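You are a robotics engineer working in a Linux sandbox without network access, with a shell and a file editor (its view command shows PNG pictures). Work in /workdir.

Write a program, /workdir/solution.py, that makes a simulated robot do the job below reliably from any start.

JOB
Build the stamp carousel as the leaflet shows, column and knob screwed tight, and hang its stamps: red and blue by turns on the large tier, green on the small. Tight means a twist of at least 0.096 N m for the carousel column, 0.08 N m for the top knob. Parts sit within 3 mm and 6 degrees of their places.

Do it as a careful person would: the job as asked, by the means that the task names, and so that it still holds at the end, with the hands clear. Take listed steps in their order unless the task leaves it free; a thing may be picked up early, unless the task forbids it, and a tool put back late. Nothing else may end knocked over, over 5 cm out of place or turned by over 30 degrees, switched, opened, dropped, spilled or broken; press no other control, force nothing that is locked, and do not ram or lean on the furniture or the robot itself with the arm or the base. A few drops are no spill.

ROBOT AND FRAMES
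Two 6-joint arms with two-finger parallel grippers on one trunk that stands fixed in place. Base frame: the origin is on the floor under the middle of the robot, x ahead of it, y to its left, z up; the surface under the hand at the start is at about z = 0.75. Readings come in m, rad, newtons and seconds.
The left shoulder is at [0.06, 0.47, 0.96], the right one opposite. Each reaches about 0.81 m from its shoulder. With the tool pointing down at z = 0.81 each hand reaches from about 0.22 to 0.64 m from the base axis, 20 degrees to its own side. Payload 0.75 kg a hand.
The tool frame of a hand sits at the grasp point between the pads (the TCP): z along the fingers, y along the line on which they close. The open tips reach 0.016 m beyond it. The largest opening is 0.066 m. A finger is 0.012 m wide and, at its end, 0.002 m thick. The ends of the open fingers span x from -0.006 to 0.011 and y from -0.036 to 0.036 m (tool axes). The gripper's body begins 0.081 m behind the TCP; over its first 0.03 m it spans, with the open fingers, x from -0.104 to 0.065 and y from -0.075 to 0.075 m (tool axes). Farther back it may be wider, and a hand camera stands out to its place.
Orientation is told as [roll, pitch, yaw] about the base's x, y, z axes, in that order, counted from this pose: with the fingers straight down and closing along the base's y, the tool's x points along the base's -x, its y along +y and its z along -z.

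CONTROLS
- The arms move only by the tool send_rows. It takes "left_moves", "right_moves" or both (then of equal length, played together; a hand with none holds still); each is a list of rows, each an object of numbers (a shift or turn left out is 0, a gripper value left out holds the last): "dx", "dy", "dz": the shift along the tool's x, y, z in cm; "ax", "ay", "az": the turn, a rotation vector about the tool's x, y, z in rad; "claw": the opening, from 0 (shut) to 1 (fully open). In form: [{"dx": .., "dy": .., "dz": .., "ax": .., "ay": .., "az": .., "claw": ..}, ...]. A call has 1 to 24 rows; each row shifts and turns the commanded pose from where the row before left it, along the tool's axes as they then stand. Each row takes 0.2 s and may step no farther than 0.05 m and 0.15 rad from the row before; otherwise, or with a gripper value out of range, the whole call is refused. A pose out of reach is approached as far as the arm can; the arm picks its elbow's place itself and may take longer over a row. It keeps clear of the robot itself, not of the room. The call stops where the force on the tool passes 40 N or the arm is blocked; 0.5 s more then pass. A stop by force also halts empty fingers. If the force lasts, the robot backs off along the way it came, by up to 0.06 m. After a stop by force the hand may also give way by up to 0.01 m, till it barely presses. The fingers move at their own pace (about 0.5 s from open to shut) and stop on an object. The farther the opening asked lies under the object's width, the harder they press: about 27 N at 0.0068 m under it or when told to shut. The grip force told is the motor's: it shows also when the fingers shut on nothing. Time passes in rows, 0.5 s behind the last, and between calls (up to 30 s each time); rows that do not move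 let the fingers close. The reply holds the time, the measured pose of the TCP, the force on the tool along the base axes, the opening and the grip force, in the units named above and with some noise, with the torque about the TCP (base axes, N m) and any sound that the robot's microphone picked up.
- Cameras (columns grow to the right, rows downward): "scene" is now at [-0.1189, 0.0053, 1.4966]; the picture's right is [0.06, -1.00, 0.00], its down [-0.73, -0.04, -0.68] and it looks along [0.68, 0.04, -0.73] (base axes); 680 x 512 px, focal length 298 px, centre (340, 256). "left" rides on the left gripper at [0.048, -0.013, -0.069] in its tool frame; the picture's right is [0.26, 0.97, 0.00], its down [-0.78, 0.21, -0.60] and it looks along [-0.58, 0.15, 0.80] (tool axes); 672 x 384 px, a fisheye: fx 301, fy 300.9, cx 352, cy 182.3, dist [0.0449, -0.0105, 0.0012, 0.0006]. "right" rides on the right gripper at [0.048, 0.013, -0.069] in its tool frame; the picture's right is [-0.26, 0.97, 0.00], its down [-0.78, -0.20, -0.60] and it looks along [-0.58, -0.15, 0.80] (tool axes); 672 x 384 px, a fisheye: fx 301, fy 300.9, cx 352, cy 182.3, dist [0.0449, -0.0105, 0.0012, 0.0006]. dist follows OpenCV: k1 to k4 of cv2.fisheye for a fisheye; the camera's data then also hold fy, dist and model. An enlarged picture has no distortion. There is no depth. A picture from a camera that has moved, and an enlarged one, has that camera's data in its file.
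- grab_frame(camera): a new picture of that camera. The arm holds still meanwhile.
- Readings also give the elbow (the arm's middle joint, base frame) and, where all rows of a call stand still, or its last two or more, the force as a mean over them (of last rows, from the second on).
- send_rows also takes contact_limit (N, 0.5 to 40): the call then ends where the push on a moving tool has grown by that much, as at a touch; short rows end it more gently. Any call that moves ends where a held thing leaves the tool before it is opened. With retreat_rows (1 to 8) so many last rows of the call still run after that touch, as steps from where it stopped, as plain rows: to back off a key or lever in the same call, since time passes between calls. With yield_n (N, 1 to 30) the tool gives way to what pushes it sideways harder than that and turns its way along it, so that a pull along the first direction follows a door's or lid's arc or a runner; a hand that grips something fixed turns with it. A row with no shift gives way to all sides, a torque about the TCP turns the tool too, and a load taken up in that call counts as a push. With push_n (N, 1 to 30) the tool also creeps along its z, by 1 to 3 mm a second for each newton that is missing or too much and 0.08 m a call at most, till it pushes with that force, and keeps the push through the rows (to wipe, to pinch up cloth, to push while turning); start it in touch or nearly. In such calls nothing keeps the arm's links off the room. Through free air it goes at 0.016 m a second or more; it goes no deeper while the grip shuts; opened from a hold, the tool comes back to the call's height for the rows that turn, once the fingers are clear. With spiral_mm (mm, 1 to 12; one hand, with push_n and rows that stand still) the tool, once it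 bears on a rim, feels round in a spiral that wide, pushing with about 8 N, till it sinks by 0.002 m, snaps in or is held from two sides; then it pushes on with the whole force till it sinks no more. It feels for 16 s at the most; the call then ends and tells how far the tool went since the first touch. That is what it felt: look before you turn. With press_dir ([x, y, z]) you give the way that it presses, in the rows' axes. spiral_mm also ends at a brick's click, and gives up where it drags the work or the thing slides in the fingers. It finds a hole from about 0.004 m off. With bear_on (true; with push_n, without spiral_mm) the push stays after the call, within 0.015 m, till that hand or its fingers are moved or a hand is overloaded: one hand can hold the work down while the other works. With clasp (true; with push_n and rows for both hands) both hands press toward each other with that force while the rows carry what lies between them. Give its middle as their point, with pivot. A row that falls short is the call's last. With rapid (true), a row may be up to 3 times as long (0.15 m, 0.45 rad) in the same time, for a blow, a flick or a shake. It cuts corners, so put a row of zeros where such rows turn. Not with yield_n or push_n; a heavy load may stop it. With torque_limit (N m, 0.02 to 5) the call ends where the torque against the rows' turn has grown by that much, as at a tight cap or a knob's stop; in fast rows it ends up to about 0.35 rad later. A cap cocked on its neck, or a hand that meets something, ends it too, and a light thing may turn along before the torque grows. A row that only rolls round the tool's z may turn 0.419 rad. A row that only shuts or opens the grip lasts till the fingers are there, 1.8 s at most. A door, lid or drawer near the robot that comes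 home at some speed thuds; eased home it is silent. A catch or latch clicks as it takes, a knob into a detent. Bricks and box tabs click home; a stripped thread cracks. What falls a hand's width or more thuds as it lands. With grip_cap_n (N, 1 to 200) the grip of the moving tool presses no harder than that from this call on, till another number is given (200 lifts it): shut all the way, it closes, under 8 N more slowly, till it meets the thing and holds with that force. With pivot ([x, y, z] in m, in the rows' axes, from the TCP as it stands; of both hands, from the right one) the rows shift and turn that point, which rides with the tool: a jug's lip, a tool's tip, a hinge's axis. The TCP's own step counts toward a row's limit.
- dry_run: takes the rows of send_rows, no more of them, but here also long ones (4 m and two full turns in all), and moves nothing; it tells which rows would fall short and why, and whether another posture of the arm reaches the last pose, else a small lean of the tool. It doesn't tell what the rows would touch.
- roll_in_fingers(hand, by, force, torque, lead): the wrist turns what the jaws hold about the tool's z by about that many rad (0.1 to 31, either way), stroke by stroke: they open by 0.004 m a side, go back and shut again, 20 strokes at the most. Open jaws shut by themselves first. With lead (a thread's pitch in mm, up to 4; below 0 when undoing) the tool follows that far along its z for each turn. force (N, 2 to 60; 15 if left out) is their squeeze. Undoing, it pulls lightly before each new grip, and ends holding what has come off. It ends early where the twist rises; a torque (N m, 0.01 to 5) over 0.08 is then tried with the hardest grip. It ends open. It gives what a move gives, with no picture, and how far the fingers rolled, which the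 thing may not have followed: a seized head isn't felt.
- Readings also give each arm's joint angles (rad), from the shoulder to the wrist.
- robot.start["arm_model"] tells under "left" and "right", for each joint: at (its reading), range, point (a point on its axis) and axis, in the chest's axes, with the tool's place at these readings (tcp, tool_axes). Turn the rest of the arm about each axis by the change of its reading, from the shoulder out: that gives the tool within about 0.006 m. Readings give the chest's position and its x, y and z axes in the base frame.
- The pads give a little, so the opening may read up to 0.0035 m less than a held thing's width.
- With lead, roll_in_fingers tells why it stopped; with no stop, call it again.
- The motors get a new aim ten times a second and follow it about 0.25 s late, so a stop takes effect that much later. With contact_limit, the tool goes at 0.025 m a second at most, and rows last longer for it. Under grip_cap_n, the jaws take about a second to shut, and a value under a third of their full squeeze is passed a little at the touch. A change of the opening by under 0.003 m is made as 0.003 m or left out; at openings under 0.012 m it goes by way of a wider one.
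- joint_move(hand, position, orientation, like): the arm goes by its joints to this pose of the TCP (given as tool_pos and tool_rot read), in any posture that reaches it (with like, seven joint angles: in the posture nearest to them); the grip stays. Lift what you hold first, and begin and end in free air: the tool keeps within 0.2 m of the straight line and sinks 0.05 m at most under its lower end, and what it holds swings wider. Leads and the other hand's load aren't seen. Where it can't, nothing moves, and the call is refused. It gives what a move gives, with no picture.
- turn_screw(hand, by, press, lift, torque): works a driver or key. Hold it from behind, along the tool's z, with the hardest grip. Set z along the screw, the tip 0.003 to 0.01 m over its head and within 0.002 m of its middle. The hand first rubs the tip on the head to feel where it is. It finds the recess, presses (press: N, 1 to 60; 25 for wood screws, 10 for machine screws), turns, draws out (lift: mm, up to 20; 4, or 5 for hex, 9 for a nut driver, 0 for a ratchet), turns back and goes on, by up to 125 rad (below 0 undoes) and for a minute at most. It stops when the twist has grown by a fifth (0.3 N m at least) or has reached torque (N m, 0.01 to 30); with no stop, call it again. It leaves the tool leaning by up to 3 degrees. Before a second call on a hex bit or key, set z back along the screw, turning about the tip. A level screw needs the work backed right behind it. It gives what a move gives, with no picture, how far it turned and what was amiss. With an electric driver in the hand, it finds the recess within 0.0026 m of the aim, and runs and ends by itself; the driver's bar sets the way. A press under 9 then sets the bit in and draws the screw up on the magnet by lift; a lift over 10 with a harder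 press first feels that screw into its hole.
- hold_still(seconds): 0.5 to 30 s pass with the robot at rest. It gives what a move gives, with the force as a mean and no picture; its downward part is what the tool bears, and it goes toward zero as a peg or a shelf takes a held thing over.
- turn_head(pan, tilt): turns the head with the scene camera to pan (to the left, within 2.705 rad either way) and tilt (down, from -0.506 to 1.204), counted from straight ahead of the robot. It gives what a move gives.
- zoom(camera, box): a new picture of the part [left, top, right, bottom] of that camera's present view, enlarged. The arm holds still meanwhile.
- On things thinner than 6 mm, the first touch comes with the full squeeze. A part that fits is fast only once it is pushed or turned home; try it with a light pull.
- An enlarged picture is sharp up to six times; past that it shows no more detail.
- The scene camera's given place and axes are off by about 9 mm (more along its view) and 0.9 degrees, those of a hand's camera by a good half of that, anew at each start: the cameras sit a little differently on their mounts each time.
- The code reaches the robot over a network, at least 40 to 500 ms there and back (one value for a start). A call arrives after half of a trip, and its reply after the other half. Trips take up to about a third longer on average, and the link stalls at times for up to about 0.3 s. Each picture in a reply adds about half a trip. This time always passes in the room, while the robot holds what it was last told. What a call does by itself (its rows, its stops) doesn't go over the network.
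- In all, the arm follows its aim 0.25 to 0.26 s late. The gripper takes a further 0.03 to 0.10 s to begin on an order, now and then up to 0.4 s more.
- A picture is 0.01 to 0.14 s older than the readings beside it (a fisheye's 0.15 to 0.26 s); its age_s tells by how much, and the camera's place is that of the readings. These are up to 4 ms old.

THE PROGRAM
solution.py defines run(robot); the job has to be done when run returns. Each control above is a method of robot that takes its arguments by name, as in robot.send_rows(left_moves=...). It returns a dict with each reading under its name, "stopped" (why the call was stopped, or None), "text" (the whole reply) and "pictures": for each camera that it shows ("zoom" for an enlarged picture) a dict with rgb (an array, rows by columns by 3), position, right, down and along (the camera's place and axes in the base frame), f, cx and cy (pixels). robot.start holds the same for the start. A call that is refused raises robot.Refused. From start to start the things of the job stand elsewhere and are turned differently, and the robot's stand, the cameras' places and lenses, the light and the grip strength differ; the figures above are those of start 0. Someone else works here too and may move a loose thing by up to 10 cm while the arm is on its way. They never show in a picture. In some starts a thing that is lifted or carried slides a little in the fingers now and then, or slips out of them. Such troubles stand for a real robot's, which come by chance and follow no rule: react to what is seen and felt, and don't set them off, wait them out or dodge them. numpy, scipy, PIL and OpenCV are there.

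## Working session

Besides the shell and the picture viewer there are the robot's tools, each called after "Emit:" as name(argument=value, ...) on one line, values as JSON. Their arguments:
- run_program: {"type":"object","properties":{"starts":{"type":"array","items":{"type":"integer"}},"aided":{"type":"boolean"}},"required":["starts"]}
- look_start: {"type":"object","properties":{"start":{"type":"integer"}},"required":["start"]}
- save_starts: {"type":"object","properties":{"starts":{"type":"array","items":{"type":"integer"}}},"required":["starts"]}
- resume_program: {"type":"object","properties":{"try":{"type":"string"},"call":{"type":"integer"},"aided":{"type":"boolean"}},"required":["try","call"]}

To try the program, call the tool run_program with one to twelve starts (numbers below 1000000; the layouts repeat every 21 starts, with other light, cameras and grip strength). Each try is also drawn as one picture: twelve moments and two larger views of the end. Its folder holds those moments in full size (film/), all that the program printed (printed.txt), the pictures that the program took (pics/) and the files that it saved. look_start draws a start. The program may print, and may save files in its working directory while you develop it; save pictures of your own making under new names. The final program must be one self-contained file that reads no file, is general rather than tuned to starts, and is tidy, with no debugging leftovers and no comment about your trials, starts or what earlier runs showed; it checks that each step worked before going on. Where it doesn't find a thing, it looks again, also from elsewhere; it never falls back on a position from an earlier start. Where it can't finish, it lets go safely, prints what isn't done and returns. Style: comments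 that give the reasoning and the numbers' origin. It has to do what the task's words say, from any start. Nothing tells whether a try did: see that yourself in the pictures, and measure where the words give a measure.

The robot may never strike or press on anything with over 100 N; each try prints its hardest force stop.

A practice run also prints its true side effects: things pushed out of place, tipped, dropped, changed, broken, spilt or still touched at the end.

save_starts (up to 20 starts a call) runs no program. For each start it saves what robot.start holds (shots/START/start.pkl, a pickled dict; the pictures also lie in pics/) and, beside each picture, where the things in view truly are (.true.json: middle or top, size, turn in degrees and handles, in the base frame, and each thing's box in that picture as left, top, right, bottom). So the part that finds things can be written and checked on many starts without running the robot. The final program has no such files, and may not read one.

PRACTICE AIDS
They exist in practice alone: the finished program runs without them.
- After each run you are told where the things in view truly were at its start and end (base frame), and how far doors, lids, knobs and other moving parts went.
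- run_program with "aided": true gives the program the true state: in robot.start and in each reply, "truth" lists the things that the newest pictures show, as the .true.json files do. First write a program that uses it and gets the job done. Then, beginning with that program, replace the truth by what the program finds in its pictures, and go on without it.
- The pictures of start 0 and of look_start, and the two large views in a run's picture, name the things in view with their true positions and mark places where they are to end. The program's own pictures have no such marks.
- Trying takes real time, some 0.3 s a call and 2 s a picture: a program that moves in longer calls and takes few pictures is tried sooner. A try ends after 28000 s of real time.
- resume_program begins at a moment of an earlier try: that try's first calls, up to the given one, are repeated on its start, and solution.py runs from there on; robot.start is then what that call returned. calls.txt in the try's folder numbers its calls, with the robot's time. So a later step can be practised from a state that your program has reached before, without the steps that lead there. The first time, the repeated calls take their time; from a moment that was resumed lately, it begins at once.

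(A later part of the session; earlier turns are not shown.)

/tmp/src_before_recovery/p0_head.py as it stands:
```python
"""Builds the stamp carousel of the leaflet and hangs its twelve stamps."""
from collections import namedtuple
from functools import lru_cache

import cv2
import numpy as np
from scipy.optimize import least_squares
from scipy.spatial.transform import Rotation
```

```bash
cd /workdir && cat src/p0_head.py src/p1_geometry.py src/p2_shapes.py src/p3_kinematics.py
```

```text
"""Builds the stamp carousel of the leaflet and hangs its twelve stamps."""
from collections import namedtuple
from contextlib import suppress
from functools import lru_cache

import cv2
import numpy as np
from scipy.optimize import least_squares
from scipy.spatial.transform import Rotation
# --------------------------------------------------------------------------------------
# Geometry. A pose is a 4 x 4 matrix. The world frame is the board's: origin on its top in
# the middle of the mat, x away from the robot, z up. Lengths are in metres.
# --------------------------------------------------------------------------------------
MM = 0.001
EX, EY, EZ = np.eye(3)
TOOL_DOWN = np.diag([-1.0, 1.0, -1.0])      # the tool's axes at roll = pitch = yaw = 0


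def norm(v):
    return np.linalg.norm(v, axis=-1)


def unit(v):
    return v / (norm(v)[..., None] + 1e-12)


def wrap(angle, period=2 * np.pi):
    return (angle + period / 2) % period - period / 2


def turn(rotvec):
    return Rotation.from_rotvec(rotvec).as_matrix()


def rotvec(R):
    return Rotation.from_matrix(R).as_rotvec()


def pose(R=None, t=(0, 0, 0)):
    R = np.eye(3) if R is None else R
    T = np.zeros(np.broadcast_shapes(R.shape[:-2], np.shape(t)[:-1]) + (4, 4))
    T[..., :3, :3], T[..., :3, 3], T[..., 3, 3] = R, t, 1
    return T


def inv(T):
    return np.linalg.inv(T)


def apply(T, points):
    """Points in another frame; a stack of poses gives a stack of them."""
    shift = T[:3, 3] if T.ndim == 2 else T[..., None, :3, 3]
    return points @ np.swapaxes(T[..., :3, :3], -1, -2) + shift


def shifted(T, by):
    return pose(T[..., :3, :3], T[..., :3, 3] + by)


def moved(T, twist, pivot=None):
    """T turned by twist[3:] about a point (its own origin by default), shifted by twist[:3]."""
    pivot = T[:3, 3] if pivot is None else pivot
    R = turn(twist[3:])
    return pose(R @ T[:3, :3], R @ (T[:3, 3] - pivot) + pivot + twist[:3])


def twist_between(A, B):
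    return np.r_[B[:3, 3] - A[:3, 3], rotvec(B[:3, :3] @ A[:3, :3].T)]


def blend(A, B, share):
    return moved(A, share * twist_between(A, B))


def heading(angle):
    return np.array([np.cos(angle), np.sin(angle), 0.0])


def bearing(v):
    return np.arctan2(v[1], v[0])


def tool_axes(yaw, lean):
    """Fingers down, then leant so that they point toward yaw. They close level, and with
    lean > 0 the hand camera is on the underside."""
    return turn(yaw * EZ) @ turn(-lean * EY) @ TOOL_DOWN


def swing(a, b):
    """The shortest rotation vector that takes the unit vector a to b."""
    axis = np.cross(a, b)
    return unit(axis) * np.arctan2(norm(axis), a @ b)


def spread(shifts=(), turns=()):
    """The freedoms of a fit: one column for each, as long as its standard deviation."""
    columns = [np.r_[s, 0, 0, 0] for s in shifts] + [np.r_[0, 0, 0, t] for t in turns]
    return np.array(columns, float).T


def line(a, b, step):
    """Points on a straight edge and their directions, as rows of six numbers."""
    a, b = np.array(a, float), np.array(b, float)
    n = max(1, int(round(norm(b - a) / step)))
    share = (np.arange(n) + 0.5)[:, None] / n
    return np.hstack([a + share * (b - a), np.tile(unit(b - a), (n, 1))])


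def circle(radius, z, step):
    n = max(8, int(2 * np.pi * radius / step))
    a = (np.arange(n) + 0.5) * 2 * np.pi / n
    c, s = np.cos(a), np.sin(a)
    return np.stack([radius * c, radius * s, 0 * a + z, -s, c, 0 * a], axis=1)


def carry(T, edges):
    """Rows of points and directions in another frame."""
    return np.hstack([apply(T, edges[:, :3]), edges[:, 3:6] @ T[:3, :3].T])


def box_distance(points, box):
    """From each point to a box given by two corners; below zero inside."""
    beyond = np.maximum(box[0] - points, points - box[1])
    return norm(np.maximum(beyond, 0)) + np.minimum(beyond.max(-1), 0)


def box_points(low, high, step):
    """Points on the faces of a box."""
    ticks = [np.linspace(a, b, int(np.ceil((b - a) / step)) + 1) for a, b in zip(low, high)]
    points = np.stack(np.meshgrid(*ticks), axis=-1).reshape(-1, 3)
    return points[((points == low) | (points == high)).any(1)]


class Rods:
    """A solid as a union of cylinders, for what it hides and for keeping clear of it."""

    def __init__(self, rows):
        rows = np.array(rows, float).reshape(-1, 7)         # one end, the other end, radius
        self.rows = rows
        self.start, self.radius = rows[:, :3], rows[:, 6]
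        self.length = norm(rows[:, 3:6] - self.start)
        self.axis = unit(rows[:, 3:6] - self.start)

    @staticmethod
    def join(solids):
        return Rods(np.vstack([np.zeros((0, 7))] + [s.rows for s in solids]))

    def at(self, T):
        return Rods(np.c_[apply(T, self.start), apply(T, self.rows[:, 3:6]), self.radius])

    def near(self, points, within):
        """Those cylinders that may come that close to the box round these points."""
        points = points.reshape(-1, 3)
        middles = self.start + self.axis * self.length[:, None] / 2
        gaps = box_distance(middles, (np.nanmin(points, 0), np.nanmax(points, 0)))
        return Rods(self.rows[gaps < self.length / 2 + self.radius + within])

    def corners(self, sides=8):
        """For each cylinder the corners of a prism in it."""
        across = unit(np.cross(self.axis, [0.36, 0.48, 0.8]))[:, None]
        angles = np.arange(sides)[:, None] * 2 * np.pi / sides
        ring = np.cos(angles) * across + np.sin(angles) * np.cross(self.axis[:, None], across)
        ring = ring * self.radius[:, None, None]
        return np.hstack([self.start[:, None] + ring, self.rows[:, None, 3:6] + ring])

    def spines(self, count):
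        """For each cylinder so many points along its axis."""
        return np.linspace(self.start, self.rows[:, 3:6], count, axis=1)

    def _split(self, points):
        offset = points[..., None, :] - self.start
        along = (offset * self.axis).sum(-1)
        return along, offset - along[..., None] * self.axis

    def distance(self, points):
        """From each point to the nearest cylinder; below zero inside."""
        if not len(self.rows):
            return np.ones(points.shape[:-1])
        along = points @ self.axis.T - (self.start * self.axis).sum(1)
        square = ((points ** 2).sum(-1)[..., None] - 2 * points @ self.start.T
                  + (self.start ** 2).sum(1))
        side = np.sqrt(np.maximum(square - along ** 2, 0)) - self.radius
        end = np.abs(along - self.length / 2) - self.length / 2
        outside = np.hypot(np.maximum(side, 0), np.maximum(end, 0))
        return (outside + np.minimum(np.maximum(side, end), 0)).min(-1)

    def hides(self, points, eye, margin):
        """Whether the line from each point to the eye meets a cylinder grown by margin."""
        z, across = self._split(points)
        eye_z, eye_across = self._split(eye)
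        dz, step = eye_z - z + 1e-12, eye_across - across
        a, b = (-margin - z) / dz, (self.length + margin - z) / dz
        first, last = np.maximum(np.minimum(a, b), 0), np.minimum(np.maximum(a, b), 1)
        nearest = np.clip(-(across * step).sum(-1) / ((step ** 2).sum(-1) + 1e-12), first, last)
        miss = norm(across + nearest[..., None] * step)
        return ((first < last) & (miss < self.radius + margin)).any(-1)


# --------------------------------------------------------------------------------------
# Shapes. Each tells the edges that an eye in its frame sees, as points with directions.
# All sizes are in mm and were measured in enlarged pictures of the kit and the hands.
# --------------------------------------------------------------------------------------
class Lathe:
    """A turned piece, from its profile of (radius, height), foot first."""

    def __init__(self, profile, bore=0.0, smooth=()):
        self.profile = np.array(profile, float) * MM
        self.bore = bore * MM                   # the radius of a hole that goes through
        self.smooth = smooth                    # corners that show only as an outline
        slabs = np.array([(0, 0, z0, 0, 0, z1, min(r0, r1), max(r0, r1)) for (r0, z0), (r1, z1)
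                          in zip(self.profile, self.profile[1:]) if z1 > z0])
        self.core = Rods(slabs[:, :7])
        self.solid = Rods(np.delete(slabs, 6, axis=1))

    def outline(self, eye, step):
        foot, top = self.profile[[0, -1], 1]
        corners = np.vstack([[0, foot], self.profile, [0, top]])
        normals = unit(np.diff(corners, axis=0)[:, ::-1] * [1, -1])
        out, side = np.hypot(eye[0], eye[1]) + 1e-9, bearing(eye)
        edges = []
        for i, (r, z) in enumerate(self.profile):
            rim = circle(r, z, step)
            ahead = rim[:, :2] @ eye[:2] / r - r
            lower, upper = (n[0] * ahead + n[1] * (eye[2] - z) > 0 for n in normals[i:i + 2])
            edges.append(rim[lower ^ upper if i in self.smooth else lower | upper])
        for (r0, z0), (r1, z1), (nr, nz) in zip(self.profile, self.profile[1:], normals[1:]):
            cos = (r0 + nz * (z0 - eye[2]) / nr) / out if nr > 0.05 else 2
            if abs(cos) < 1 and np.hypot(r1 - r0, z1 - z0) > step / 2:
                for way in (heading(side + np.arccos(cos)), heading(side - np.arccos(cos))):
                    edges.append(line(r0 * way + z0 * EZ, r1 * way + z1 * EZ, step))
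        if self.bore and not foot < eye[2] < top:
            edges.append(circle(self.bore, top if eye[2] > top else foot, step))
        return np.vstack(edges)


class Prism:
    """A polygon, counter-clockwise, drawn up from z = 0."""

    def __init__(self, polygon, height, core, solid):
        self.corners = np.c_[polygon, np.zeros(len(polygon))] * MM
        self.height = height * MM
        self.core, self.solid = Rods(np.array(core) * MM), Rods(np.array(solid) * MM)
        self.sides = np.roll(self.corners, -1, axis=0) - self.corners
        self.run = np.r_[0, np.cumsum(norm(self.sides))]

    def outline(self, eye, step):
        along = np.arange(step / 2, self.run[-1], step)
        side = np.searchsorted(self.run, along) - 1
        ways = unit(self.sides)
        foot = np.c_[self.corners[side] + (along - self.run[side])[:, None] * ways[side], ways[side]]
        # A side face counts as seen when it is wide enough to tell its two edges apart.
        facing = (unit(eye - self.corners) * np.cross(ways, EZ)).sum(1)
        shows = facing * self.height > step / 4
        edges = [foot[shows[side] | (eye[2] < 0)],
                 (foot + np.r_[self.height * EZ, 0, 0, 0])[shows[side] | (eye[2] > 0)]]
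        if self.height > 5 * MM:
            edges += [line(corner, corner + self.height * EZ, step)
                      for corner in self.corners[shows | np.roll(shows, 1)]]
        return np.vstack(edges)


class Lines:
    """Straight edges that always show."""
    core = solid = Rods([])

    def __init__(self, ends):
        self.ends = np.array(ends, float) * MM

    def outline(self, eye, step):
        return np.vstack([line(a, b, step) for a, b in self.ends])


class Placed:
    """A shape at a pose, as a piece of a larger one."""

    def __init__(self, shape, T):
        self.shape, self.pose = shape, T
        self.core, self.solid = shape.core.at(T), shape.solid.at(T)

    def outline(self, eye, step):
        return carry(self.pose, self.shape.outline(apply(inv(self.pose), eye), step))


class Shape:
    """Pieces that hide one another. It looks the same after a turn by period about its z."""

    def __init__(self, *pieces, period=0.0):
        self.pieces, self.period = pieces, period
        self.core = Rods.join([piece.core for piece in pieces])
        self.solid = Rods.join([piece.solid for piece in pieces])
        ends = np.vstack([np.zeros((1, 3)), self.solid.start, self.solid.rows[:, 3:6]])
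        self.height = ends[:, 2].max()
        self.radius = max([0, *(norm(self.solid.rows[:, 3:5]) + self.solid.radius)])

    def outline(self, eye, step):
        edges = np.vstack([piece.outline(eye, step) for piece in self.pieces])
        return edges[~self.core.hides(edges[:, :3], eye, -0.1 * MM)]


def tier_shape(forks, seat, disc, height):
    """A hub on a plate with forks; a stamp hangs in each at the radius seat."""
    side = [(np.sqrt(disc ** 2 - 36) - seat, 6), (-15, 6), (-9, 10.5), (17, 10.5), (17, 7.7),
            (12.2, 5.5), (-2.3, 5.5), (-5, 2.3)]
    fork = [(seat + x, -y, 0) for x, y in side] + [(seat + x, y, 0) for x, y in side[::-1]]
    fork.append(disc * heading(np.pi / forks))
    bars = [(disc, 0, 1.5, seat - 5, 0, 1.5, 6), (seat - 15, -8, 2, seat + 17, -8, 2, 2.7),
            (seat - 15, 8, 2, seat + 17, 8, 2, 2.7)]
    turns = [pose(turn(EZ * 2 * np.pi * k / forks)) for k in range(forks)]
    middle = [(0, 0, 0, 0, 0, 3, disc)]
    plate = Prism(np.vstack([apply(T, np.array(fork))[:, :2] for T in turns]), 3,
                  core=[(0, 0, 0, 0, 0, 3, disc - 1)],
                  solid=np.vstack([middle] + [Rods(bars).at(T).rows for T in turns]))
    hub = Lathe([(12, 3), (12, height - 1), (11, height)], bore=4.3, smooth=(1,))
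    return Shape(plate, hub, period=2 * np.pi / forks)


def board_shape():
    """The board with the rail along its back, the mat, and the carousel's base on the mat."""
    front, rail, back, half = -125, 147.8, 156, 345
    ends = [[(x, -half, z), (x, half, z)]
            for x, z in ((front, 0), (rail, 0), (rail, 14.5), (back, 14.5))]
    ends += [[(front, y, 0), (rail, y, 0)] for y in (-half, half)]
    mat = [(75, 75, 1), (-75, 75, 1), (-75, -75, 1), (75, -75, 1)]
    return Shape(Lines(ends + list(zip(mat, mat[1:] + mat[:1]))),
                 Lathe([(62, 4.4), (61.3, 9.9), (46, 15.9)]))


def finger_shape(gap):
    """The edges of both fingers that the hand camera sees against the room (tool frame)."""
    edges = np.array([[(7.3, -0.2, 16), (13.2, 3.2, -15)], [(-2.5, -0.3, 16), (-20.6, 4.9, -35)],
                      [(7.4, 1.4, 16), (12.7, 14.3, -12)], [(7.3, -0.2, 16), (-2.5, -0.3, 16)]])
    edges[..., 1] += gap / MM / 2
    return Shape(Lines(np.vstack([edges, edges * [1, -1, 1]])))


BOARD = board_shape()
BASE = Shape(Lathe([(62, 4.4), (61.3, 9.9), (46, 15.9), (17.7, 20), (14.6, 26.6), (3.9, 27),
                    (3.9, 33), (2.9, 35)], smooth=(3, 6)))
HEXAGON = Prism([12.7 * heading(k * np.pi / 3)[:2] for k in range(6)], 31,
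                core=[(0, 0, 0, 0, 0, 31, 11)], solid=[(0, 0, -1, 0, 0, 32, 12.7)])
COLUMN = Shape(Placed(HEXAGON, pose(t=MM * EZ)),
               Lathe([(4, 33), (4, 140.3), (2.9, 140.8), (2.9, 147.3), (1.8, 149)], smooth=(2, 3)),
               period=np.pi / 3)
BUSH = Shape(Lathe([(9.7, 0), (9.7, 10)], bore=4.25))
SLEEVE = Shape(Lathe([(8, 0), (8, 50)], bore=4.3))
KNOB = Shape(Lathe([(7.8, 0), (7.8, 8.9), (14.5, 8.9), (14.5, 19), (13, 21.9)], smooth=(3,)))
STAMP = Shape(Lathe([(12.6, 1.4), (12.6, 13.3), (7.1, 13.3), (7.1, 14.5), (4.2, 19.4), (4.2, 47.9),
                     (10.6, 47.9), (10.6, 59.2), (9.9, 61.2), (6.8, 65.1), (2, 65.5)],
                    smooth=(3, 4, 7, 8, 9, 10)))
LARGE_TIER = tier_shape(forks=8, seat=70, disc=33, height=19)
SMALL_TIER = tier_shape(forks=4, seat=44, disc=21, height=17)

# A finger's cross-sections from its tip back: z, least and most x, and inner and outer y
# counted from the gap's edge.
FINGER = np.array([(16, -3, 8, 0, 2), (-20, -16, 15, 3.5, 18), (-45, -25, 28, 4, 28),
                   (-81, -35, 28, 6, 28)]) * MM


def finger_corners(gap, sections=FINGER):
    """The corners of the two fingers in the tool frame: finger, section, corner, xyz."""
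    z, x0, x1, y0, y1 = sections.T
    corners = np.array([(x0, y0, z), (x1, y0, z), (x1, y1, z), (x0, y1, z)]).transpose(2, 0, 1)
    corners = corners + gap / 2 * EY
    return np.array([corners, corners * [1, -1, 1]])


class Fingers:
    """The fingers of a hand at a pose, for what they hide from its camera."""
    LEVELS = np.r_[16.5:-30:-1, -30:-66:-3] * MM

    def __init__(self, tool, gap):
        self.inward, self.gap = inv(tool), gap
        self.sections = [np.interp(-self.LEVELS, -FINGER[:, 0], column) for column in FINGER.T[1:]]

    def hides(self, points, eye, margin):
        points, eye = apply(self.inward, points), apply(self.inward, eye)
        share = (self.LEVELS - eye[2]) / (points[:, 2:] - eye[2] + 1e-12)
        x, y = (eye[k] + share * (points[:, k, None] - eye[k]) for k in (0, 1))
        y = np.abs(y) - self.gap / 2
        x0, x1, y0, y1 = self.sections
        return ((share > 0) & (share < 1) & (x > x0 - margin) & (x < x1 + margin)
                & (y > y0 - margin) & (y < y1 + margin)).any(1)


# --------------------------------------------------------------------------------------
# An arm's kinematics. Its six angles are counted here as: waist about the vertical, upper
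# arm from the vertical, elbow bend, forearm roll, wrist pitch, hand roll.
# --------------------------------------------------------------------------------------
def about(axis, angle):
    """Rotations about y (1) or z (2) for an array of angles."""
    R = np.zeros(np.shape(angle) + (3, 3))
    i, j = (axis + 1) % 3, (axis + 2) % 3
    R[..., axis, axis] = 1
    R[..., i, i] = R[..., j, j] = np.cos(angle)
    R[..., j, i], R[..., i, j] = np.sin(angle), -np.sin(angle)
    return R


class Chain:
    """Lengths and limits come from the robot's own model; poses are in the base frame."""

    def __init__(self, model, chest):
        joints = [i for i, axis in enumerate(model["axis"]) if any(axis)]
        points = np.array(model["point"])[joints] + chest
        tool = pose(np.array(model["tool_axes"]).T, np.array(model["tcp"]) + chest)
        self.shoulder = points[1]
        self.lengths = norm(np.diff([points[1], points[2], points[4], tool[:3, 3]], axis=0))
        now = self.angles(tool)
        sense = np.sign((self.links(now)[2] * np.array(model["axis"])[joints]).sum(1))
        travel = np.array(model["range"])[joints] - np.array(model["at"])[joints, None]
        self.limits = np.sort(now[:, None] + sense[:, None] * travel).T

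    def links(self, q):
        """The tool's axes, the places of elbow, wrist and TCP, and the joints' axes."""
        q = np.moveaxis(q, -1, 0)
        waist = about(2, q[0])
        upper = waist @ about(1, q[1])
        fore = upper @ about(1, q[2]) @ about(2, q[3])
        hand = fore @ about(1, q[4]) @ about(2, q[5])
        ways = np.stack([upper[..., 2], fore[..., 2], hand[..., 2]], axis=-2)
        axes = np.stack([waist[..., 2], waist[..., 1], waist[..., 1],
                         fore[..., 2], fore[..., 1], hand[..., 2]], axis=-2)
        return hand, self.shoulder + np.cumsum(ways * self.lengths[:, None], axis=-2), axes

    def tool(self, q):
        hand, points, _ = self.links(q)
        return pose(hand, points[..., 2, :])

    def angles(self, T):
        """Elbow up and wrist pitched forward; not a number where the wrist is out of reach."""
        upper, fore, hand = self.lengths
        x, y, z = np.moveaxis(T[..., :3, 3] - hand * T[..., :3, 2] - self.shoulder, -1, 0)
        cos = (x * x + y * y + z * z - upper ** 2 - fore ** 2) / (2 * upper * fore)
        bend = np.arccos(np.where(np.abs(cos) < 1, cos, np.nan))
        waist = np.arctan2(y, x)
        tip = (np.arctan2(np.hypot(x, y), z)
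               - np.arctan2(fore * np.sin(bend), upper + fore * np.cos(bend)))
        W = np.swapaxes(about(2, waist) @ about(1, tip + bend), -1, -2) @ T[..., :3, :3]
        return np.stack([waist, tip, bend, np.arctan2(W[..., 1, 2], W[..., 0, 2]),
                         np.arccos(np.clip(W[..., 2, 2], -1, 1)),
                         np.arctan2(W[..., 2, 1], -W[..., 2, 0])], axis=-1)


class ArmModel:
    """Where hand and camera truly are in the world for given readings.

    The readings are off mainly because each joint's zero is. That, the place of the shoulder,
    the camera's seat on the hand, the give of shoulder and elbow under the arm's weight and the
    fingers' offset from the hand's axis are fitted to pictures of the board and the fingers."""

    # What each is expected to be off by, from the robot's data: 2 to 6 degrees at the hand,
    # 9 mm and 0.9 degrees for the scene camera that placed the board, half that for this one.
    EXPECTED = np.r_[[0.035] * 6, [0.012] * 3, [0.016] * 3, [0.006] * 3, [0.008] * 3, [0.015] * 2,
                     [0.001] * 3]
    TIPS = np.array([2.5, 0, 16]) * MM

    def __init__(self, chain, base, mount):
        self.chain, self.base, self.told_mount = chain, base, mount
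        self.errors = np.zeros(len(self.EXPECTED))
        self.sightings, self.tips_seen = [], []

    def _offsets(self, q, errors):
        forearm = self.chain.lengths[1] * np.sin(q[..., 1] + q[..., 2])
        whole = forearm + self.chain.lengths[0] * np.sin(q[..., 1])
        give = np.zeros_like(q)
        give[..., 1], give[..., 2] = whole * errors[18], forearm * errors[19]
        return errors[:6] + give

    def _stand(self, errors):
        return self.base @ moved(np.eye(4), errors[6:12], self.chain.shoulder)

    def mount(self, errors=None):
        return moved(self.told_mount, (self.errors if errors is None else errors)[12:18])

    def tool(self, q, errors=None):
        errors = self.errors if errors is None else errors
        hand = self.chain.tool(q + self._offsets(q, errors))
        return self._stand(errors) @ hand @ pose(t=errors[20:])

    def camera(self, q, errors=None):
        return self.tool(q, errors) @ self.mount(errors)

    def joints(self, q):
        """The places of elbow, wrist and TCP."""
        points = self.chain.links(q + self._offsets(q, self.errors))[1]
        return apply(self._stand(self.errors), points)

    def angles(self, T):
        """The readings at which the tool truly is at T."""
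        true = self.chain.angles(inv(self._stand(self.errors)) @ T @ pose(t=-self.errors[20:]))
        return true - self._offsets(true - self.errors[:6], self.errors)

    def ease(self, q):
        """How far these readings are from a joint's end, a straight elbow or a straight wrist
        (rad); below zero, the arm can't be steered there."""
        low, high = self.chain.limits
        low = np.maximum(low + 0.08, [-np.pi, -np.pi, 0.2, -2.0, 0.3, -np.pi])
        high = np.minimum(high - 0.06, [np.pi, np.pi, np.pi, 2.0, np.pi, np.pi])
        return np.nan_to_num(np.minimum(q - low, high - q).min(-1), nan=-1)

    def _misses(self, scaled):
        errors = scaled * self.EXPECTED
        misses = [weight @ twist_between(self.camera(q, errors), seen)
                  for q, seen, weight in self.sightings]
        tips = apply(inv(self.mount(errors)), self.TIPS) - np.median(self.tips_seen, axis=0)
        return np.concatenate(misses + [tips / (0.1 * MM), scaled])

    def fit(self):
        """Refits the errors, and tells by how many deviations each sighting is missed."""
        scaled = self.errors / self.EXPECTED
        for scale in (20, 3):
            scaled = least_squares(self._misses, scaled, loss="soft_l1", f_scale=scale).x
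        self.errors = scaled * self.EXPECTED
        return norm(self._misses(scaled)[:6 * len(self.sightings)].reshape(-1, 6)) / np.sqrt(6)
```

```bash
cd /workdir && cat src/p4_vision.py src/p5_parts.py src/p6_arm.py
```

```text
# --------------------------------------------------------------------------------------
# Vision. Nothing is told by brightness alone, for the light varies: a shape's outline is
# laid on the picture's edges, first by trying many poses, then by least squares.
# --------------------------------------------------------------------------------------
OPPONENT = np.array([[0.33, 0.34, 0.33], [1, -1, 0], [0.5, 0.5, -1]], np.float32)
FAINT = 0.025           # an edge's step in log brightness per pixel that counts half
# The share of an outline that meets edges. Where a part is, that is 0.6 to 0.95. Where it isn't,
# it is under 0.4, though the best of a search over the whole table may reach 0.7.
SEEN, SURE = 0.48, 0.73
Fit = namedtuple("Fit", "pose score seen information")


def told_camera(picture):
    """The camera's pose as the robot tells it, in the base frame."""
    axes = np.array([picture["right"], picture["down"], picture["along"]]).T
    return pose(Rotation.from_matrix(axes).as_matrix(), picture["position"])


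class View:
    """A picture and the pose of its camera (x right, y down, z along)."""

    def __init__(self, picture, camera):
        self.camera, self.rgb = camera, np.asarray(picture["rgb"])
        self.focal = np.array([picture["f"], picture.get("fy", picture["f"])])
        self.centre = np.array([picture["cx"], picture["cy"]]) - 0.5
        self.bend = picture["dist"] if picture.get("model") == "fisheye" else None
        self.size = np.array(self.rgb.shape[1::-1])
        self.covered = np.zeros(self.rgb.shape[:2], np.uint8)
        self.fingers = self.screens = Rods([])  # known things that hide what is behind them
        self._tones, self._grain = {}, {}

    @property
    def eye(self):
        return self.camera[:3, 3]

    def pixels(self, points):
        local = (points - self.eye) @ self.camera[:3, :3]
        if self.bend is None:
            scale = 1 / np.maximum(local[..., 2], 1e-3)
        else:
            out = np.hypot(local[..., 0], local[..., 1]) + 1e-12
            angle = np.arctan2(out, local[..., 2])
            scale = angle * np.polyval([*self.bend[::-1], 1], angle ** 2) / out
        return local[..., :2] * scale[..., None] * self.focal + self.centre

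    def pixel_size(self, point):
        return norm(point - self.eye) / self.focal[0]

    def _cells(self, pixels):
        cells = np.clip(pixels + 0.5, 0, self.size - 1).astype(int)
        return cells[..., 1], cells[..., 0]

    def frames(self, pixels):
        """Whether these pixels lie in the picture and not on something that covers it."""
        inside = ((pixels > 3) & (pixels < self.size - 4)).all(-1)
        return inside & (self.covered[self._cells(pixels)] == 0)

    def hidden(self, points):
        return (self.fingers.hides(points, self.eye, 0.4 * MM)
                | self.screens.hides(points, self.eye, 0.4 * MM))

    def sees(self, points):
        return self.frames(self.pixels(points)) & ~self.hidden(points)

    def colour(self, points):
        """Red against green and yellow against blue where these points appear."""
        return self.tones(2)[self._cells(self.pixels(points))][..., 1:]

    def cover(self, bodies, margin):
        """Leaves out what convex bodies, each given by its corners, fill in the picture."""
        mask = np.zeros_like(self.covered)
        for corners in np.clip(self.pixels(bodies), -20000, 20000).round().astype(np.int32):
            cv2.fillConvexPoly(mask, cv2.convexHull(corners), 1)
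        self.covered |= cv2.dilate(mask, np.ones((2 * margin + 1,) * 2))

    def discount(self, shape, T):
        """Leaves out the edges of a known thing, so that they can't pass for another's."""
        mask = np.zeros_like(self.covered)
        mask[self._cells(self.trace(shape, T, 1)[1])] = 1
        self.covered |= cv2.dilate(mask, np.ones((5, 5)))

    def tones(self, scale):
        """Log brightness, red against green and yellow against blue, blurred to a scale."""
        if scale not in self._tones:
            sharp = np.log(self.rgb.astype(np.float32) + 40) @ OPPONENT.T
            self._tones[scale] = cv2.GaussianBlur(sharp, (0, 0), 0.9 * scale)
        return self._tones[scale]

    def support(self, pixels, normals, scale):
        """From 0 to 1: how clearly an edge with that normal passes through each pixel."""
        if scale not in self._grain:
            gx, gy = (cv2.Sobel(self.tones(scale), -1, *way) * scale / 8 for way in ((1, 0), (0, 1)))
            xx, yy, xy = (gx * gx).sum(2), (gy * gy).sum(2), (gx * gy).sum(2)
            total = xx + yy + FAINT ** 2
            self._grain[scale] = (xx - yy) / total, 2 * xy / total
        cells = self._cells(pixels)
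        straight, slant = (part[cells] for part in self._grain[scale])
        nx, ny = normals.T
        return np.maximum(straight * (nx * nx - ny * ny) + slant * 2 * nx * ny, 0)

    def edges(self, pixels, normals, scale, reach):
        """All edges within reach along each normal: their offsets and their weights."""
        offsets = np.arange(-reach - 1, reach + 1.01, 0.5) * scale
        profile = 0
        for aside in np.array([-1.5, 0, 1.5]) * scale:
            grid = (pixels + aside * normals[:, ::-1] * [1, -1])[:, None]
            grid = (grid + offsets[:, None] * normals[:, None]).astype(np.float32)
            profile = profile + cv2.remap(self.tones(scale), grid, None, cv2.INTER_CUBIC,
                                          borderMode=cv2.BORDER_REPLICATE) / 3
        slope = norm(profile[:, 2:] - profile[:, :-2])
        before, here, after = slope[:, :-2], slope[:, 1:-1], slope[:, 2:]
        peak = np.where((here > before) & (here >= after), here, 0)
        between = 0.25 * scale * (before - after) / np.minimum(before - 2 * here + after, -1e-9)
        return offsets[2:-2] + between * (peak > 0), peak ** 2 / (peak ** 2 + FAINT ** 2)

    def trace(self, shape, T, spacing):
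        """The outline of a shape at T: its points, their pixels and its normals there."""
        step = spacing * self.pixel_size(apply(T, shape.height / 2 * EZ))
        edges = carry(T, shape.outline(apply(inv(T), self.eye), step))
        pixels = self.pixels(edges[:, :3])
        ways = unit(self.pixels(edges[:, :3] + 1e-5 * edges[:, 3:]) - pixels)
        return edges[:, :3], pixels, ways[:, ::-1] * [1, -1]


def scan(shape, T, view, twists, grain, pivot=None):
    """The edge support of a shape at each of many twists away from T, which are about grain
    apart. The outline is worked out once, so the twists have to be moderate."""
    scale = 2 ** int(np.clip(np.round(np.log2(0.6 * grain / view.pixel_size(T[:3, 3]))), 0, 3))
    points, _, normals = view.trace(shape, T, 3 * scale)
    chosen = np.flatnonzero(~view.hidden(points))
    chosen = chosen[::len(chosen) // 200 + 1]
    points, normals = points[chosen], normals[chosen]
    if twists[:, 3:].any():
        pivot = T[:3, 3] if pivot is None else pivot
        points = (points - pivot) @ turn(-twists[:, 3:]) + pivot
    pixels = view.pixels(points + twists[:, None, :3])
    seen = view.frames(pixels)
    # What is out of sight neither helps nor harms, as long as half is in sight.
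    enough = np.maximum(seen.sum(1), len(normals) / 2 + 1)
    return (view.support(pixels, normals, scale) * seen).sum(1) / enough


def peaks(scores, places, apart, count):
    """The indices of the best scores whose places differ by more than apart."""
    scores, found = scores.copy(), []
    while len(found) < count and scores.max() > 0:
        found.append(scores.argmax())
        scores[norm(places - places[found[-1]]) <= apart] = 0
    return found


def align(shape, T, views, freedom, slack, pivot=None):
    """Fits a shape's pose to the edges in the views, starting within slack (m) of the truth.
    Every point may take any edge near it, and the tolerance shrinks step by step, so that
    clutter and shadows drop out. The score is the share of the seen outline that met an edge."""
    pivot = apply(T, shape.height / 2 * EZ) if pivot is None else pivot
    x = np.zeros(freedom.shape[1])
    for share in (1, 0.4, 0.15, 0):
        twist = freedom @ x
        now = moved(T, twist, pivot)
        slopes, offsets, weights, reaches, whole = [], [], [], [], []
        for view in views:
            reach = max(share * slack / view.pixel_size(now[:3, 3]), 2.0)
            scale = 2 ** int(np.clip(np.ceil(np.log2(reach / 8)), 0, 3))
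            points, pixels, normals = view.trace(shape, now, 3 * scale)
            seen = np.flatnonzero(view.sees(points))
            every = len(seen) // 700 + 1
            seen = seen[::every]
            whole.append(len(points) / every)
            if len(seen):
                points, pixels, normals = points[seen], pixels[seen], normals[seen]
                nudged = view.pixels(points[:, None] + 1e-5 * np.eye(3)) - pixels[:, None]
                pull = (nudged * normals[:, None]).sum(-1) / 1e-5
                slopes.append(np.c_[pull, np.cross(points - pivot - twist[:3], pull)] @ freedom)
                offset, weight = view.edges(pixels, normals, scale, 8)
                offsets.append(offset)
                weights.append(weight * (np.abs(offset) < reach + 1))
                reaches.append(np.full(len(seen), reach))
        if not slopes:
            return Fit(T, 0.0, 0.0, None)
        slopes, offsets, weights, reaches = map(np.concatenate, (slopes, offsets, weights, reaches))
        rows, change = np.arange(len(slopes)), np.zeros_like(x)
        for narrowing in np.geomspace(0.7, 0.2, 7):
            width = np.maximum(narrowing * reaches, 0.6)
            miss = offsets - (slopes @ change)[:, None]
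            trust = weights / (1 + (miss / width[:, None]) ** 2) ** 2
            best = trust.argmax(1)
            # Neighbouring points err alike, so four of them count as one measurement.
            weighted = slopes.T * trust[rows, best] / (4 * width ** 2)
            information = weighted @ slopes + np.eye(len(x))
            change = np.linalg.solve(information, weighted @ offsets[rows, best] - x)
        x = x + change
    met = (weights / (1 + (miss / 1.2) ** 4)).max(1)
    return Fit(moved(T, freedom @ x, pivot), met.mean(), len(met) / max(whole), information)


def grid(*axes):
    """All twists that combine one entry of each axis; an axis is (twist, step, steps a side)."""
    twists = np.zeros((1, 6))
    for way, step, count in axes:
        ticks = np.arange(-count, count + 1)[:, None] * step * np.asarray(way)
        twists = (twists[:, None] + ticks).reshape(-1, 6)
    return twists


SHIFT_X, SHIFT_Y, SHIFT_Z, TURN_X, TURN_Y, TURN_Z = np.eye(6)


def locate(shape, T, view, freedom, pivot):
    """Fits a shape that may be anywhere within 2.5 deviations of each freedom."""
    arms = view.trace(shape, T, 6)[0] - pivot
    spans = np.array([norm(way[:3] + np.cross(way[3:], arms)).max() for way in freedom.T])
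    grain = 1.5 * MM
    while np.prod(2 * (2.5 * spans // grain) + 1) > 5000:
        grain *= 1.15
    counts = (2.5 * spans // grain).astype(int)
    twists = grid(*zip(freedom.T, grain / spans, counts))
    support = scan(shape, T, view, twists, grain, pivot)
    starts = twists[peaks(support, twists @ np.linalg.pinv(freedom).T * spans, 2 * grain, 4)]
    return max((align(shape, moved(T, twist, pivot), [view], freedom, 1.3 * grain, pivot + twist[:3])
                for twist in [np.zeros(6), *starts]), key=merit)


def merit(fit):
    """A fit's score, cut down where less than 70 % of the outline was in sight."""
    return fit.score * min(1.0, fit.seen / 0.7)


# --------------------------------------------------------------------------------------
# The loose parts, and how to find them on the board or on the table round it.
# --------------------------------------------------------------------------------------
BOARD_BOX = np.array([(-125, -345, -12), (156, 345, 0)]) * MM
# The squares that are searched: the board and the table before and beside it.
CELLS = np.array([(x, y, 0) for x in range(-125, 176, 60) for y in range(-530, 431, 60)
                  if x < 150 or abs(y) > 340]) * MM
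RESTING = spread([EX * 4 * MM, EY * 4 * MM], [EZ * 0.15])


def ground(points):
    """The height of the board or table under these points."""
    low, high = BOARD_BOX
    on_board = ((points[..., :2] > low[:2]) & (points[..., :2] < high[:2])).all(-1)
    return np.where(on_board, 0.0, low[2])


class Kind:
    """A sort of part, of which the leaflet lists so many. It is gripped at the height grip, where
    it is width wide, best with the tool leaning by lean. On its side, its middle lies at the
    height lying, and its top end droops by an angle."""

    def __init__(self, name, count, shape, grip, width, lean=0.0, lying=None, droop=0.0, hue=None,
                 twin_ends=False):
        self.name, self.count, self.shape = name, count, shape
        self.hue, self.twin_ends = hue, twin_ends
        self.grip, self.width, self.lean = grip * MM, width * MM, lean
        self.middle = shape.height / 2 * EZ
        self.rests = [np.eye(4)]
        if lying:
            self.rests.append(pose(turn(EY * (np.pi / 2 + droop)), lying * MM * EZ)
                              @ pose(t=-self.middle))

    def trials(self, rest):
        """How finely to try its place, and the turns about the vertical to try it at."""
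        upright = rest[2, 2] > 0.9
        period = self.shape.period if upright else np.pi * (1 if self.twin_ends else 2)
        arm = max(self.shape.radius, 0 if upright else self.shape.height / 2)
        grain = (5 if arm > 0.05 else 2.5) * MM
        return grain, np.linspace(0, period, int(period * arm / grain / 1.6) + 1, endpoint=False)

    def painted(self, view, points):
        """Whether the view shows this kind's colour at these points, within 32 degrees of hue."""
        if self.hue is None:
            return np.ones(len(points), bool)
        colour = view.colour(points)
        return colour @ heading(self.hue)[:2] > np.maximum(0.85 * norm(colour), 0.2)

    def colours(self, view, T):
        """Whether a part at T shows its colour near its grip, but for a highlight on it."""
        spots = apply(T, self.grip * EZ) + np.vstack([np.eye(3), -np.eye(3)]) * 6 * MM
        return self.painted(view, spots).mean() > 0.3


def stamp_kind(name, hue):
    return Kind(name + " stamp", 4, STAMP, 55.5, 21.2, lean=0.6, lying=11.7, droop=0.04,
                hue=np.radians(hue))


KINDS = {kind.name: kind for kind in (
    Kind("large tier", 1, LARGE_TIER, 12, 24),
    Kind("small tier", 1, SMALL_TIER, 11, 24),
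    Kind("column", 1, COLUMN, 75, 8, lying=8, droop=0.067),
    stamp_kind("red", 25), stamp_kind("blue", 245), stamp_kind("green", 165),
    Kind("knob", 1, KNOB, 16, 29, lying=14.5),
    Kind("bush", 2, BUSH, 7.5, 20, lying=10, twin_ends=True),
    Kind("sleeve", 1, SLEEVE, 36, 16, lying=8, twin_ends=True))}


def clearest(views, point):
    """The view that has the point nearest its middle."""
    return min(views, key=lambda view: np.abs(view.pixels(point) / view.size - 0.5).max())


def search(kind, rest, views, cells, count):
    """Fits of a part that rests in squares of 6 cm round these points, the best first."""
    grain, turns = kind.trials(rest)
    square = grid((SHIFT_X, grain, round(0.03 / grain)), (SHIFT_Y, grain, round(0.03 / grain)))
    scores, poses = [], []
    for middle in cells:
        view = clearest(views, middle)
        square[:, 2] = ground(middle + square[:, :3])
        for angle in turns:
            T = pose(turn(angle * EZ), middle) @ rest
            shifts = square[kind.painted(view, apply(T, kind.grip * EZ) + square[:, :3])]
            if len(shifts):
                support = scan(kind.shape, T, view, shifts, grain)
                for k in peaks(support, shifts[:, :2], 0.012, 2):
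                    scores.append(support[k])
                    poses.append(shifted(T, shifts[k, :3]))
    if not scores:
        return []
    places = apply(np.array(poses), kind.middle[None])[:, 0]
    fits = [align(kind.shape, poses[k], [clearest(views, places[k])], RESTING, 1.2 * grain)
            for k in peaks(np.array(scores), places, 0.008, count)]
    return sorted(fits, key=merit, reverse=True)


# --------------------------------------------------------------------------------------
# Moving an arm. The joints are soft, so a command a few mm beyond a touch presses with a few
# newtons, and the readings tell whether the hand got there.
# --------------------------------------------------------------------------------------
OPEN = 0.066
FAST, SLOW = 0.032, 0.008       # m a row, in free air and near things
# Friction holds each joint within a band round its command (rad; the shoulder's is per metre of
# reach), and shoulder and elbow sag by an angle for each metre of lever (rad/m).
FRICTION = np.array([2.3, 27, 7.5, 3.7, 4, 3]) * 1e-3
SAG = np.array([0, 53, 27, 0, 0, 0]) * 1e-3


class Trouble(Exception):
    """A step that can't be done as things stand."""


# The hand behind the fingers, as boxes in the tool frame: rail, housing and two cameras.
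HAND_BOXES = np.array([((-26, -76, -115), (26, 76, -81)), ((-30, -40, -160), (30, 40, -115)),
                       ((-112, -24, -155), (-45, 24, -93)), ((26, -32, -115), (68, 32, -64))]) * MM
HAND = np.vstack([box_points(low, high, 17 * MM) for low, high in HAND_BOXES])
FINGER_SLICES = np.array([np.interp(-np.array([16, 10, 3, -5, -13, -21, -33, -45, -57, -69]) * MM,
                                    -FINGER[:, 0], column) for column in FINGER.T]).T


def finger_points(gap):
    corners = finger_corners(gap, FINGER_SLICES)
    return np.linspace(corners, np.roll(corners, 1, axis=2), 3, endpoint=False).reshape(-1, 3)


class Arm:
    def __init__(self, robot, name):
        self.robot, self.name = robot, name
        self.side = 1 if name == "left" else -1
        self.chain = Chain(robot.start["arm_model"][name], np.array(robot.start["chest position"]))
        self.take(robot.start)
        self.lens = robot.start["pictures"][name]
        mount = inv(self.chain.tool(self.q)) @ told_camera(self.lens)
        self.model = ArmModel(self.chain, np.eye(4), mount)
        self.aim = self.q                       # the angles that the rows so far add up to
        self.calibrated = False

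    def take(self, reply):
        self.reply = reply
        axes = Rotation.from_euler("xyz", reply[self.name + "_tool_rot"]).as_matrix() @ TOOL_DOWN
        self.q = self.chain.angles(pose(axes, reply[self.name + "_tool_pos"]))
        self.gap = reply[self.name + "_finger_gap"]

    @property
    def tool(self):
        return self.model.tool(self.q)

    def body(self):
        """Forearm and hand as a few cylinders, for what they hide from the scene camera."""
        elbow, wrist, _ = self.model.joints(self.q)
        hand = Rods(np.array([(0, 0, 16, 0, 0, -20, 20), (0, 0, -20, 0, 0, -170, 42),
                              (0, -76, -98, 0, 76, -98, 30), (-112, 0, -125, -30, 0, -125, 36),
                              (30, 0, -90, 68, 0, -90, 38)]) * MM)
        return Rods.join([hand.at(self.tool), Rods([*elbow, *wrist, 0.04])])

    def levers(self, q):
        """How far the arm's weight acts from shoulder and elbow; 1 for the other joints."""
        elbow, wrist, tcp = (self.chain.links(q)[1] - self.chain.shoulder) @ heading(q[0])
        hand = 0.6 * wrist + 0.4 * tcp
        return np.array([1, 0.35 * elbow + 0.65 * hand, hand - elbow, 1, 1, 1])

    def friction(self, q):
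        reach = norm((self.chain.links(q)[1][1] - self.chain.shoulder)[:2])
        return FRICTION * [1, reach + 0.05, 1, 1, 1, 1]

    def borne(self, q):
        """The command that holds the arm at these angles against its weight."""
        return q - SAG * self.levers(q)

    def anchor(self, T):
        """Goes by the joints to a pose in the base frame, which also makes the command known."""
        rpy = Rotation.from_matrix(T[:3, :3] @ TOOL_DOWN).as_euler("xyz")
        self.take(self.robot.joint_move(hand=self.name, position=T[:3, 3].tolist(),
                                        orientation=rpy.tolist(),
                                        like=list(self.reply[self.name + "_joint angles"])))
        self.aim = self.chain.angles(T)

    def rows(self, aims):
        rows = []
        for aim in aims:
            step = twist_between(self.chain.tool(self.aim), self.chain.tool(aim))
            parts = int(max(norm(step[:3]) / 0.046, norm(step[3:]) / 0.14)) + 1
            poses = self.chain.tool(np.linspace(self.aim, aim, parts + 1))
            for D in inv(poses[:-1]) @ poses[1:]:
                values = np.r_[100 * D[:3, 3], rotvec(D[:3, :3])].tolist()
                rows.append(dict(zip(("dx", "dy", "dz", "ax", "ay", "az"), values)))
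            self.aim = aim
        return rows

    def send(self, rows, **options):
        for first in range(0, len(rows), 24):
            moves = {self.name + "_moves": rows[first:first + 24]}
            self.take(self.robot.send_rows(**moves, **options))
            note("sent", arm=self.name, aim=self.aim, q=self.q)  # dev
            if self.reply["stopped"] or "out of reach" in self.reply["text"]:
                self.aim = self.borne(self.q)
                return False
        return True

    def timed(self, path, pace):
        """A path of angles as one goal a row, so that the hand goes at that pace."""
        poses = self.chain.tool(path)
        steps = np.maximum(norm(np.diff(poses[:, :3, 3], axis=0)) / pace,
                           norm(np.diff(poses[:, :3, :3], axis=0).reshape(-1, 9)) / (5 * pace))
        clock = np.r_[0, np.cumsum(steps + 1e-6)]
        ticks = np.linspace(0, clock[-1], int(clock[-1]) + 2)[1:]
        return np.array([np.interp(ticks, clock, angle) for angle in path.T]).T

    def follow(self, *legs, gap=None, keep_pushing=False):
        """Goes along legs of (path, pace). The command leads each moving joint by its friction,
        rests at each corner, and at last falls back so that the joints don't creep on."""
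        aims = []
        for path, pace in legs:
            goals = self.timed(path, pace)
            speeds = np.diff(np.vstack([path[:1], goals]), axis=0)
            lead = self.friction(goals[-1]) * np.tanh(speeds / 1e-3)
            aims += [self.borne(goal) + ahead for goal, ahead in zip(goals, lead)]
            aims.append(aims[-1])
        rows = self.rows(aims + [aims[-1]] + [self.borne(path[-1])] * (not keep_pushing))
        if gap is not None:
            rows[0]["claw"] = gap / OPEN
        if not self.send(rows):
            raise Trouble(f"the {self.name} arm was stopped on its way")
        return self.reply

    def line(self, start, end):
        """The angles along a straight move."""
        twist = twist_between(start, end)
        shares = np.linspace(0, 1, int(max(norm(twist[:3]) / 0.008, norm(twist[3:]) / 0.05)) + 2)
        return self.model.angles(np.array([moved(start, share * twist) for share in shares]))

    def move(self, *poses, pace=SLOW, gap=None):
        """Straight moves through these poses."""
        paths = [self.line(a, b) for a, b in zip((self.tool, *poses), poses)]
        if min(self.model.ease(path).min() for path in paths) < -0.05:
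            raise Trouble(f"the {self.name} arm doesn't reach")
        self.follow(*[(path, pace) for path in paths], gap=gap)

    def miss(self, T):
        """From the fingertips to where they would be at T."""
        return apply(T, ArmModel.TIPS) - apply(self.tool, ArmModel.TIPS)

    def trim(self):
        """After a move through free air. Rows only add to the command, so small errors mount up;
        where the arm came to rest tells what the command is, but for a millimetre of friction."""
        self.aim = self.aim + 0.5 * (self.borne(self.q) - self.aim)

    def settle(self, T, aside=1.0 * MM, upright=1.5 * MM):
        """In free air: moves again till the fingertips are that close to T, for the joints come
        unstuck in jumps of a millimetre or so."""
        for _ in range(6):
            miss = self.miss(T)
            note("settle", arm=self.name, miss=miss, n=_)  # dev
            self.trim()
            if norm(miss[:2]) < aside and abs(miss[2]) < upright:
                break
            self.move(T)

    def grip(self, gap, force=200):
        """Opens the fingers to gap, or with 0 shuts them, no harder than force."""
        self.send([{"claw": gap / OPEN}] + [{"dx": 0.0}] * 2, grip_cap_n=force)

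    def look(self):
        reply = self.robot.grab_frame(camera=self.name)
        picture, = reply["pictures"].values()
        self.q = self.chain.angles(told_camera(picture) @ inv(self.model.told_mount))
        view = View(picture, self.model.camera(self.q))
        note("look", arm=self.name, camera=view.camera, tool=self.tool, q=self.q, gap=self.gap)  # dev
        return view

    def mask_fingers(self, view, tool):
        corners = finger_corners(self.gap, FINGER_SLICES)
        slabs = np.concatenate([corners[:, :-1], corners[:, 1:]], axis=2).reshape(-1, 8, 3)
        view.covered[:] = 0
        view.cover(apply(tool, slabs), 2)
```

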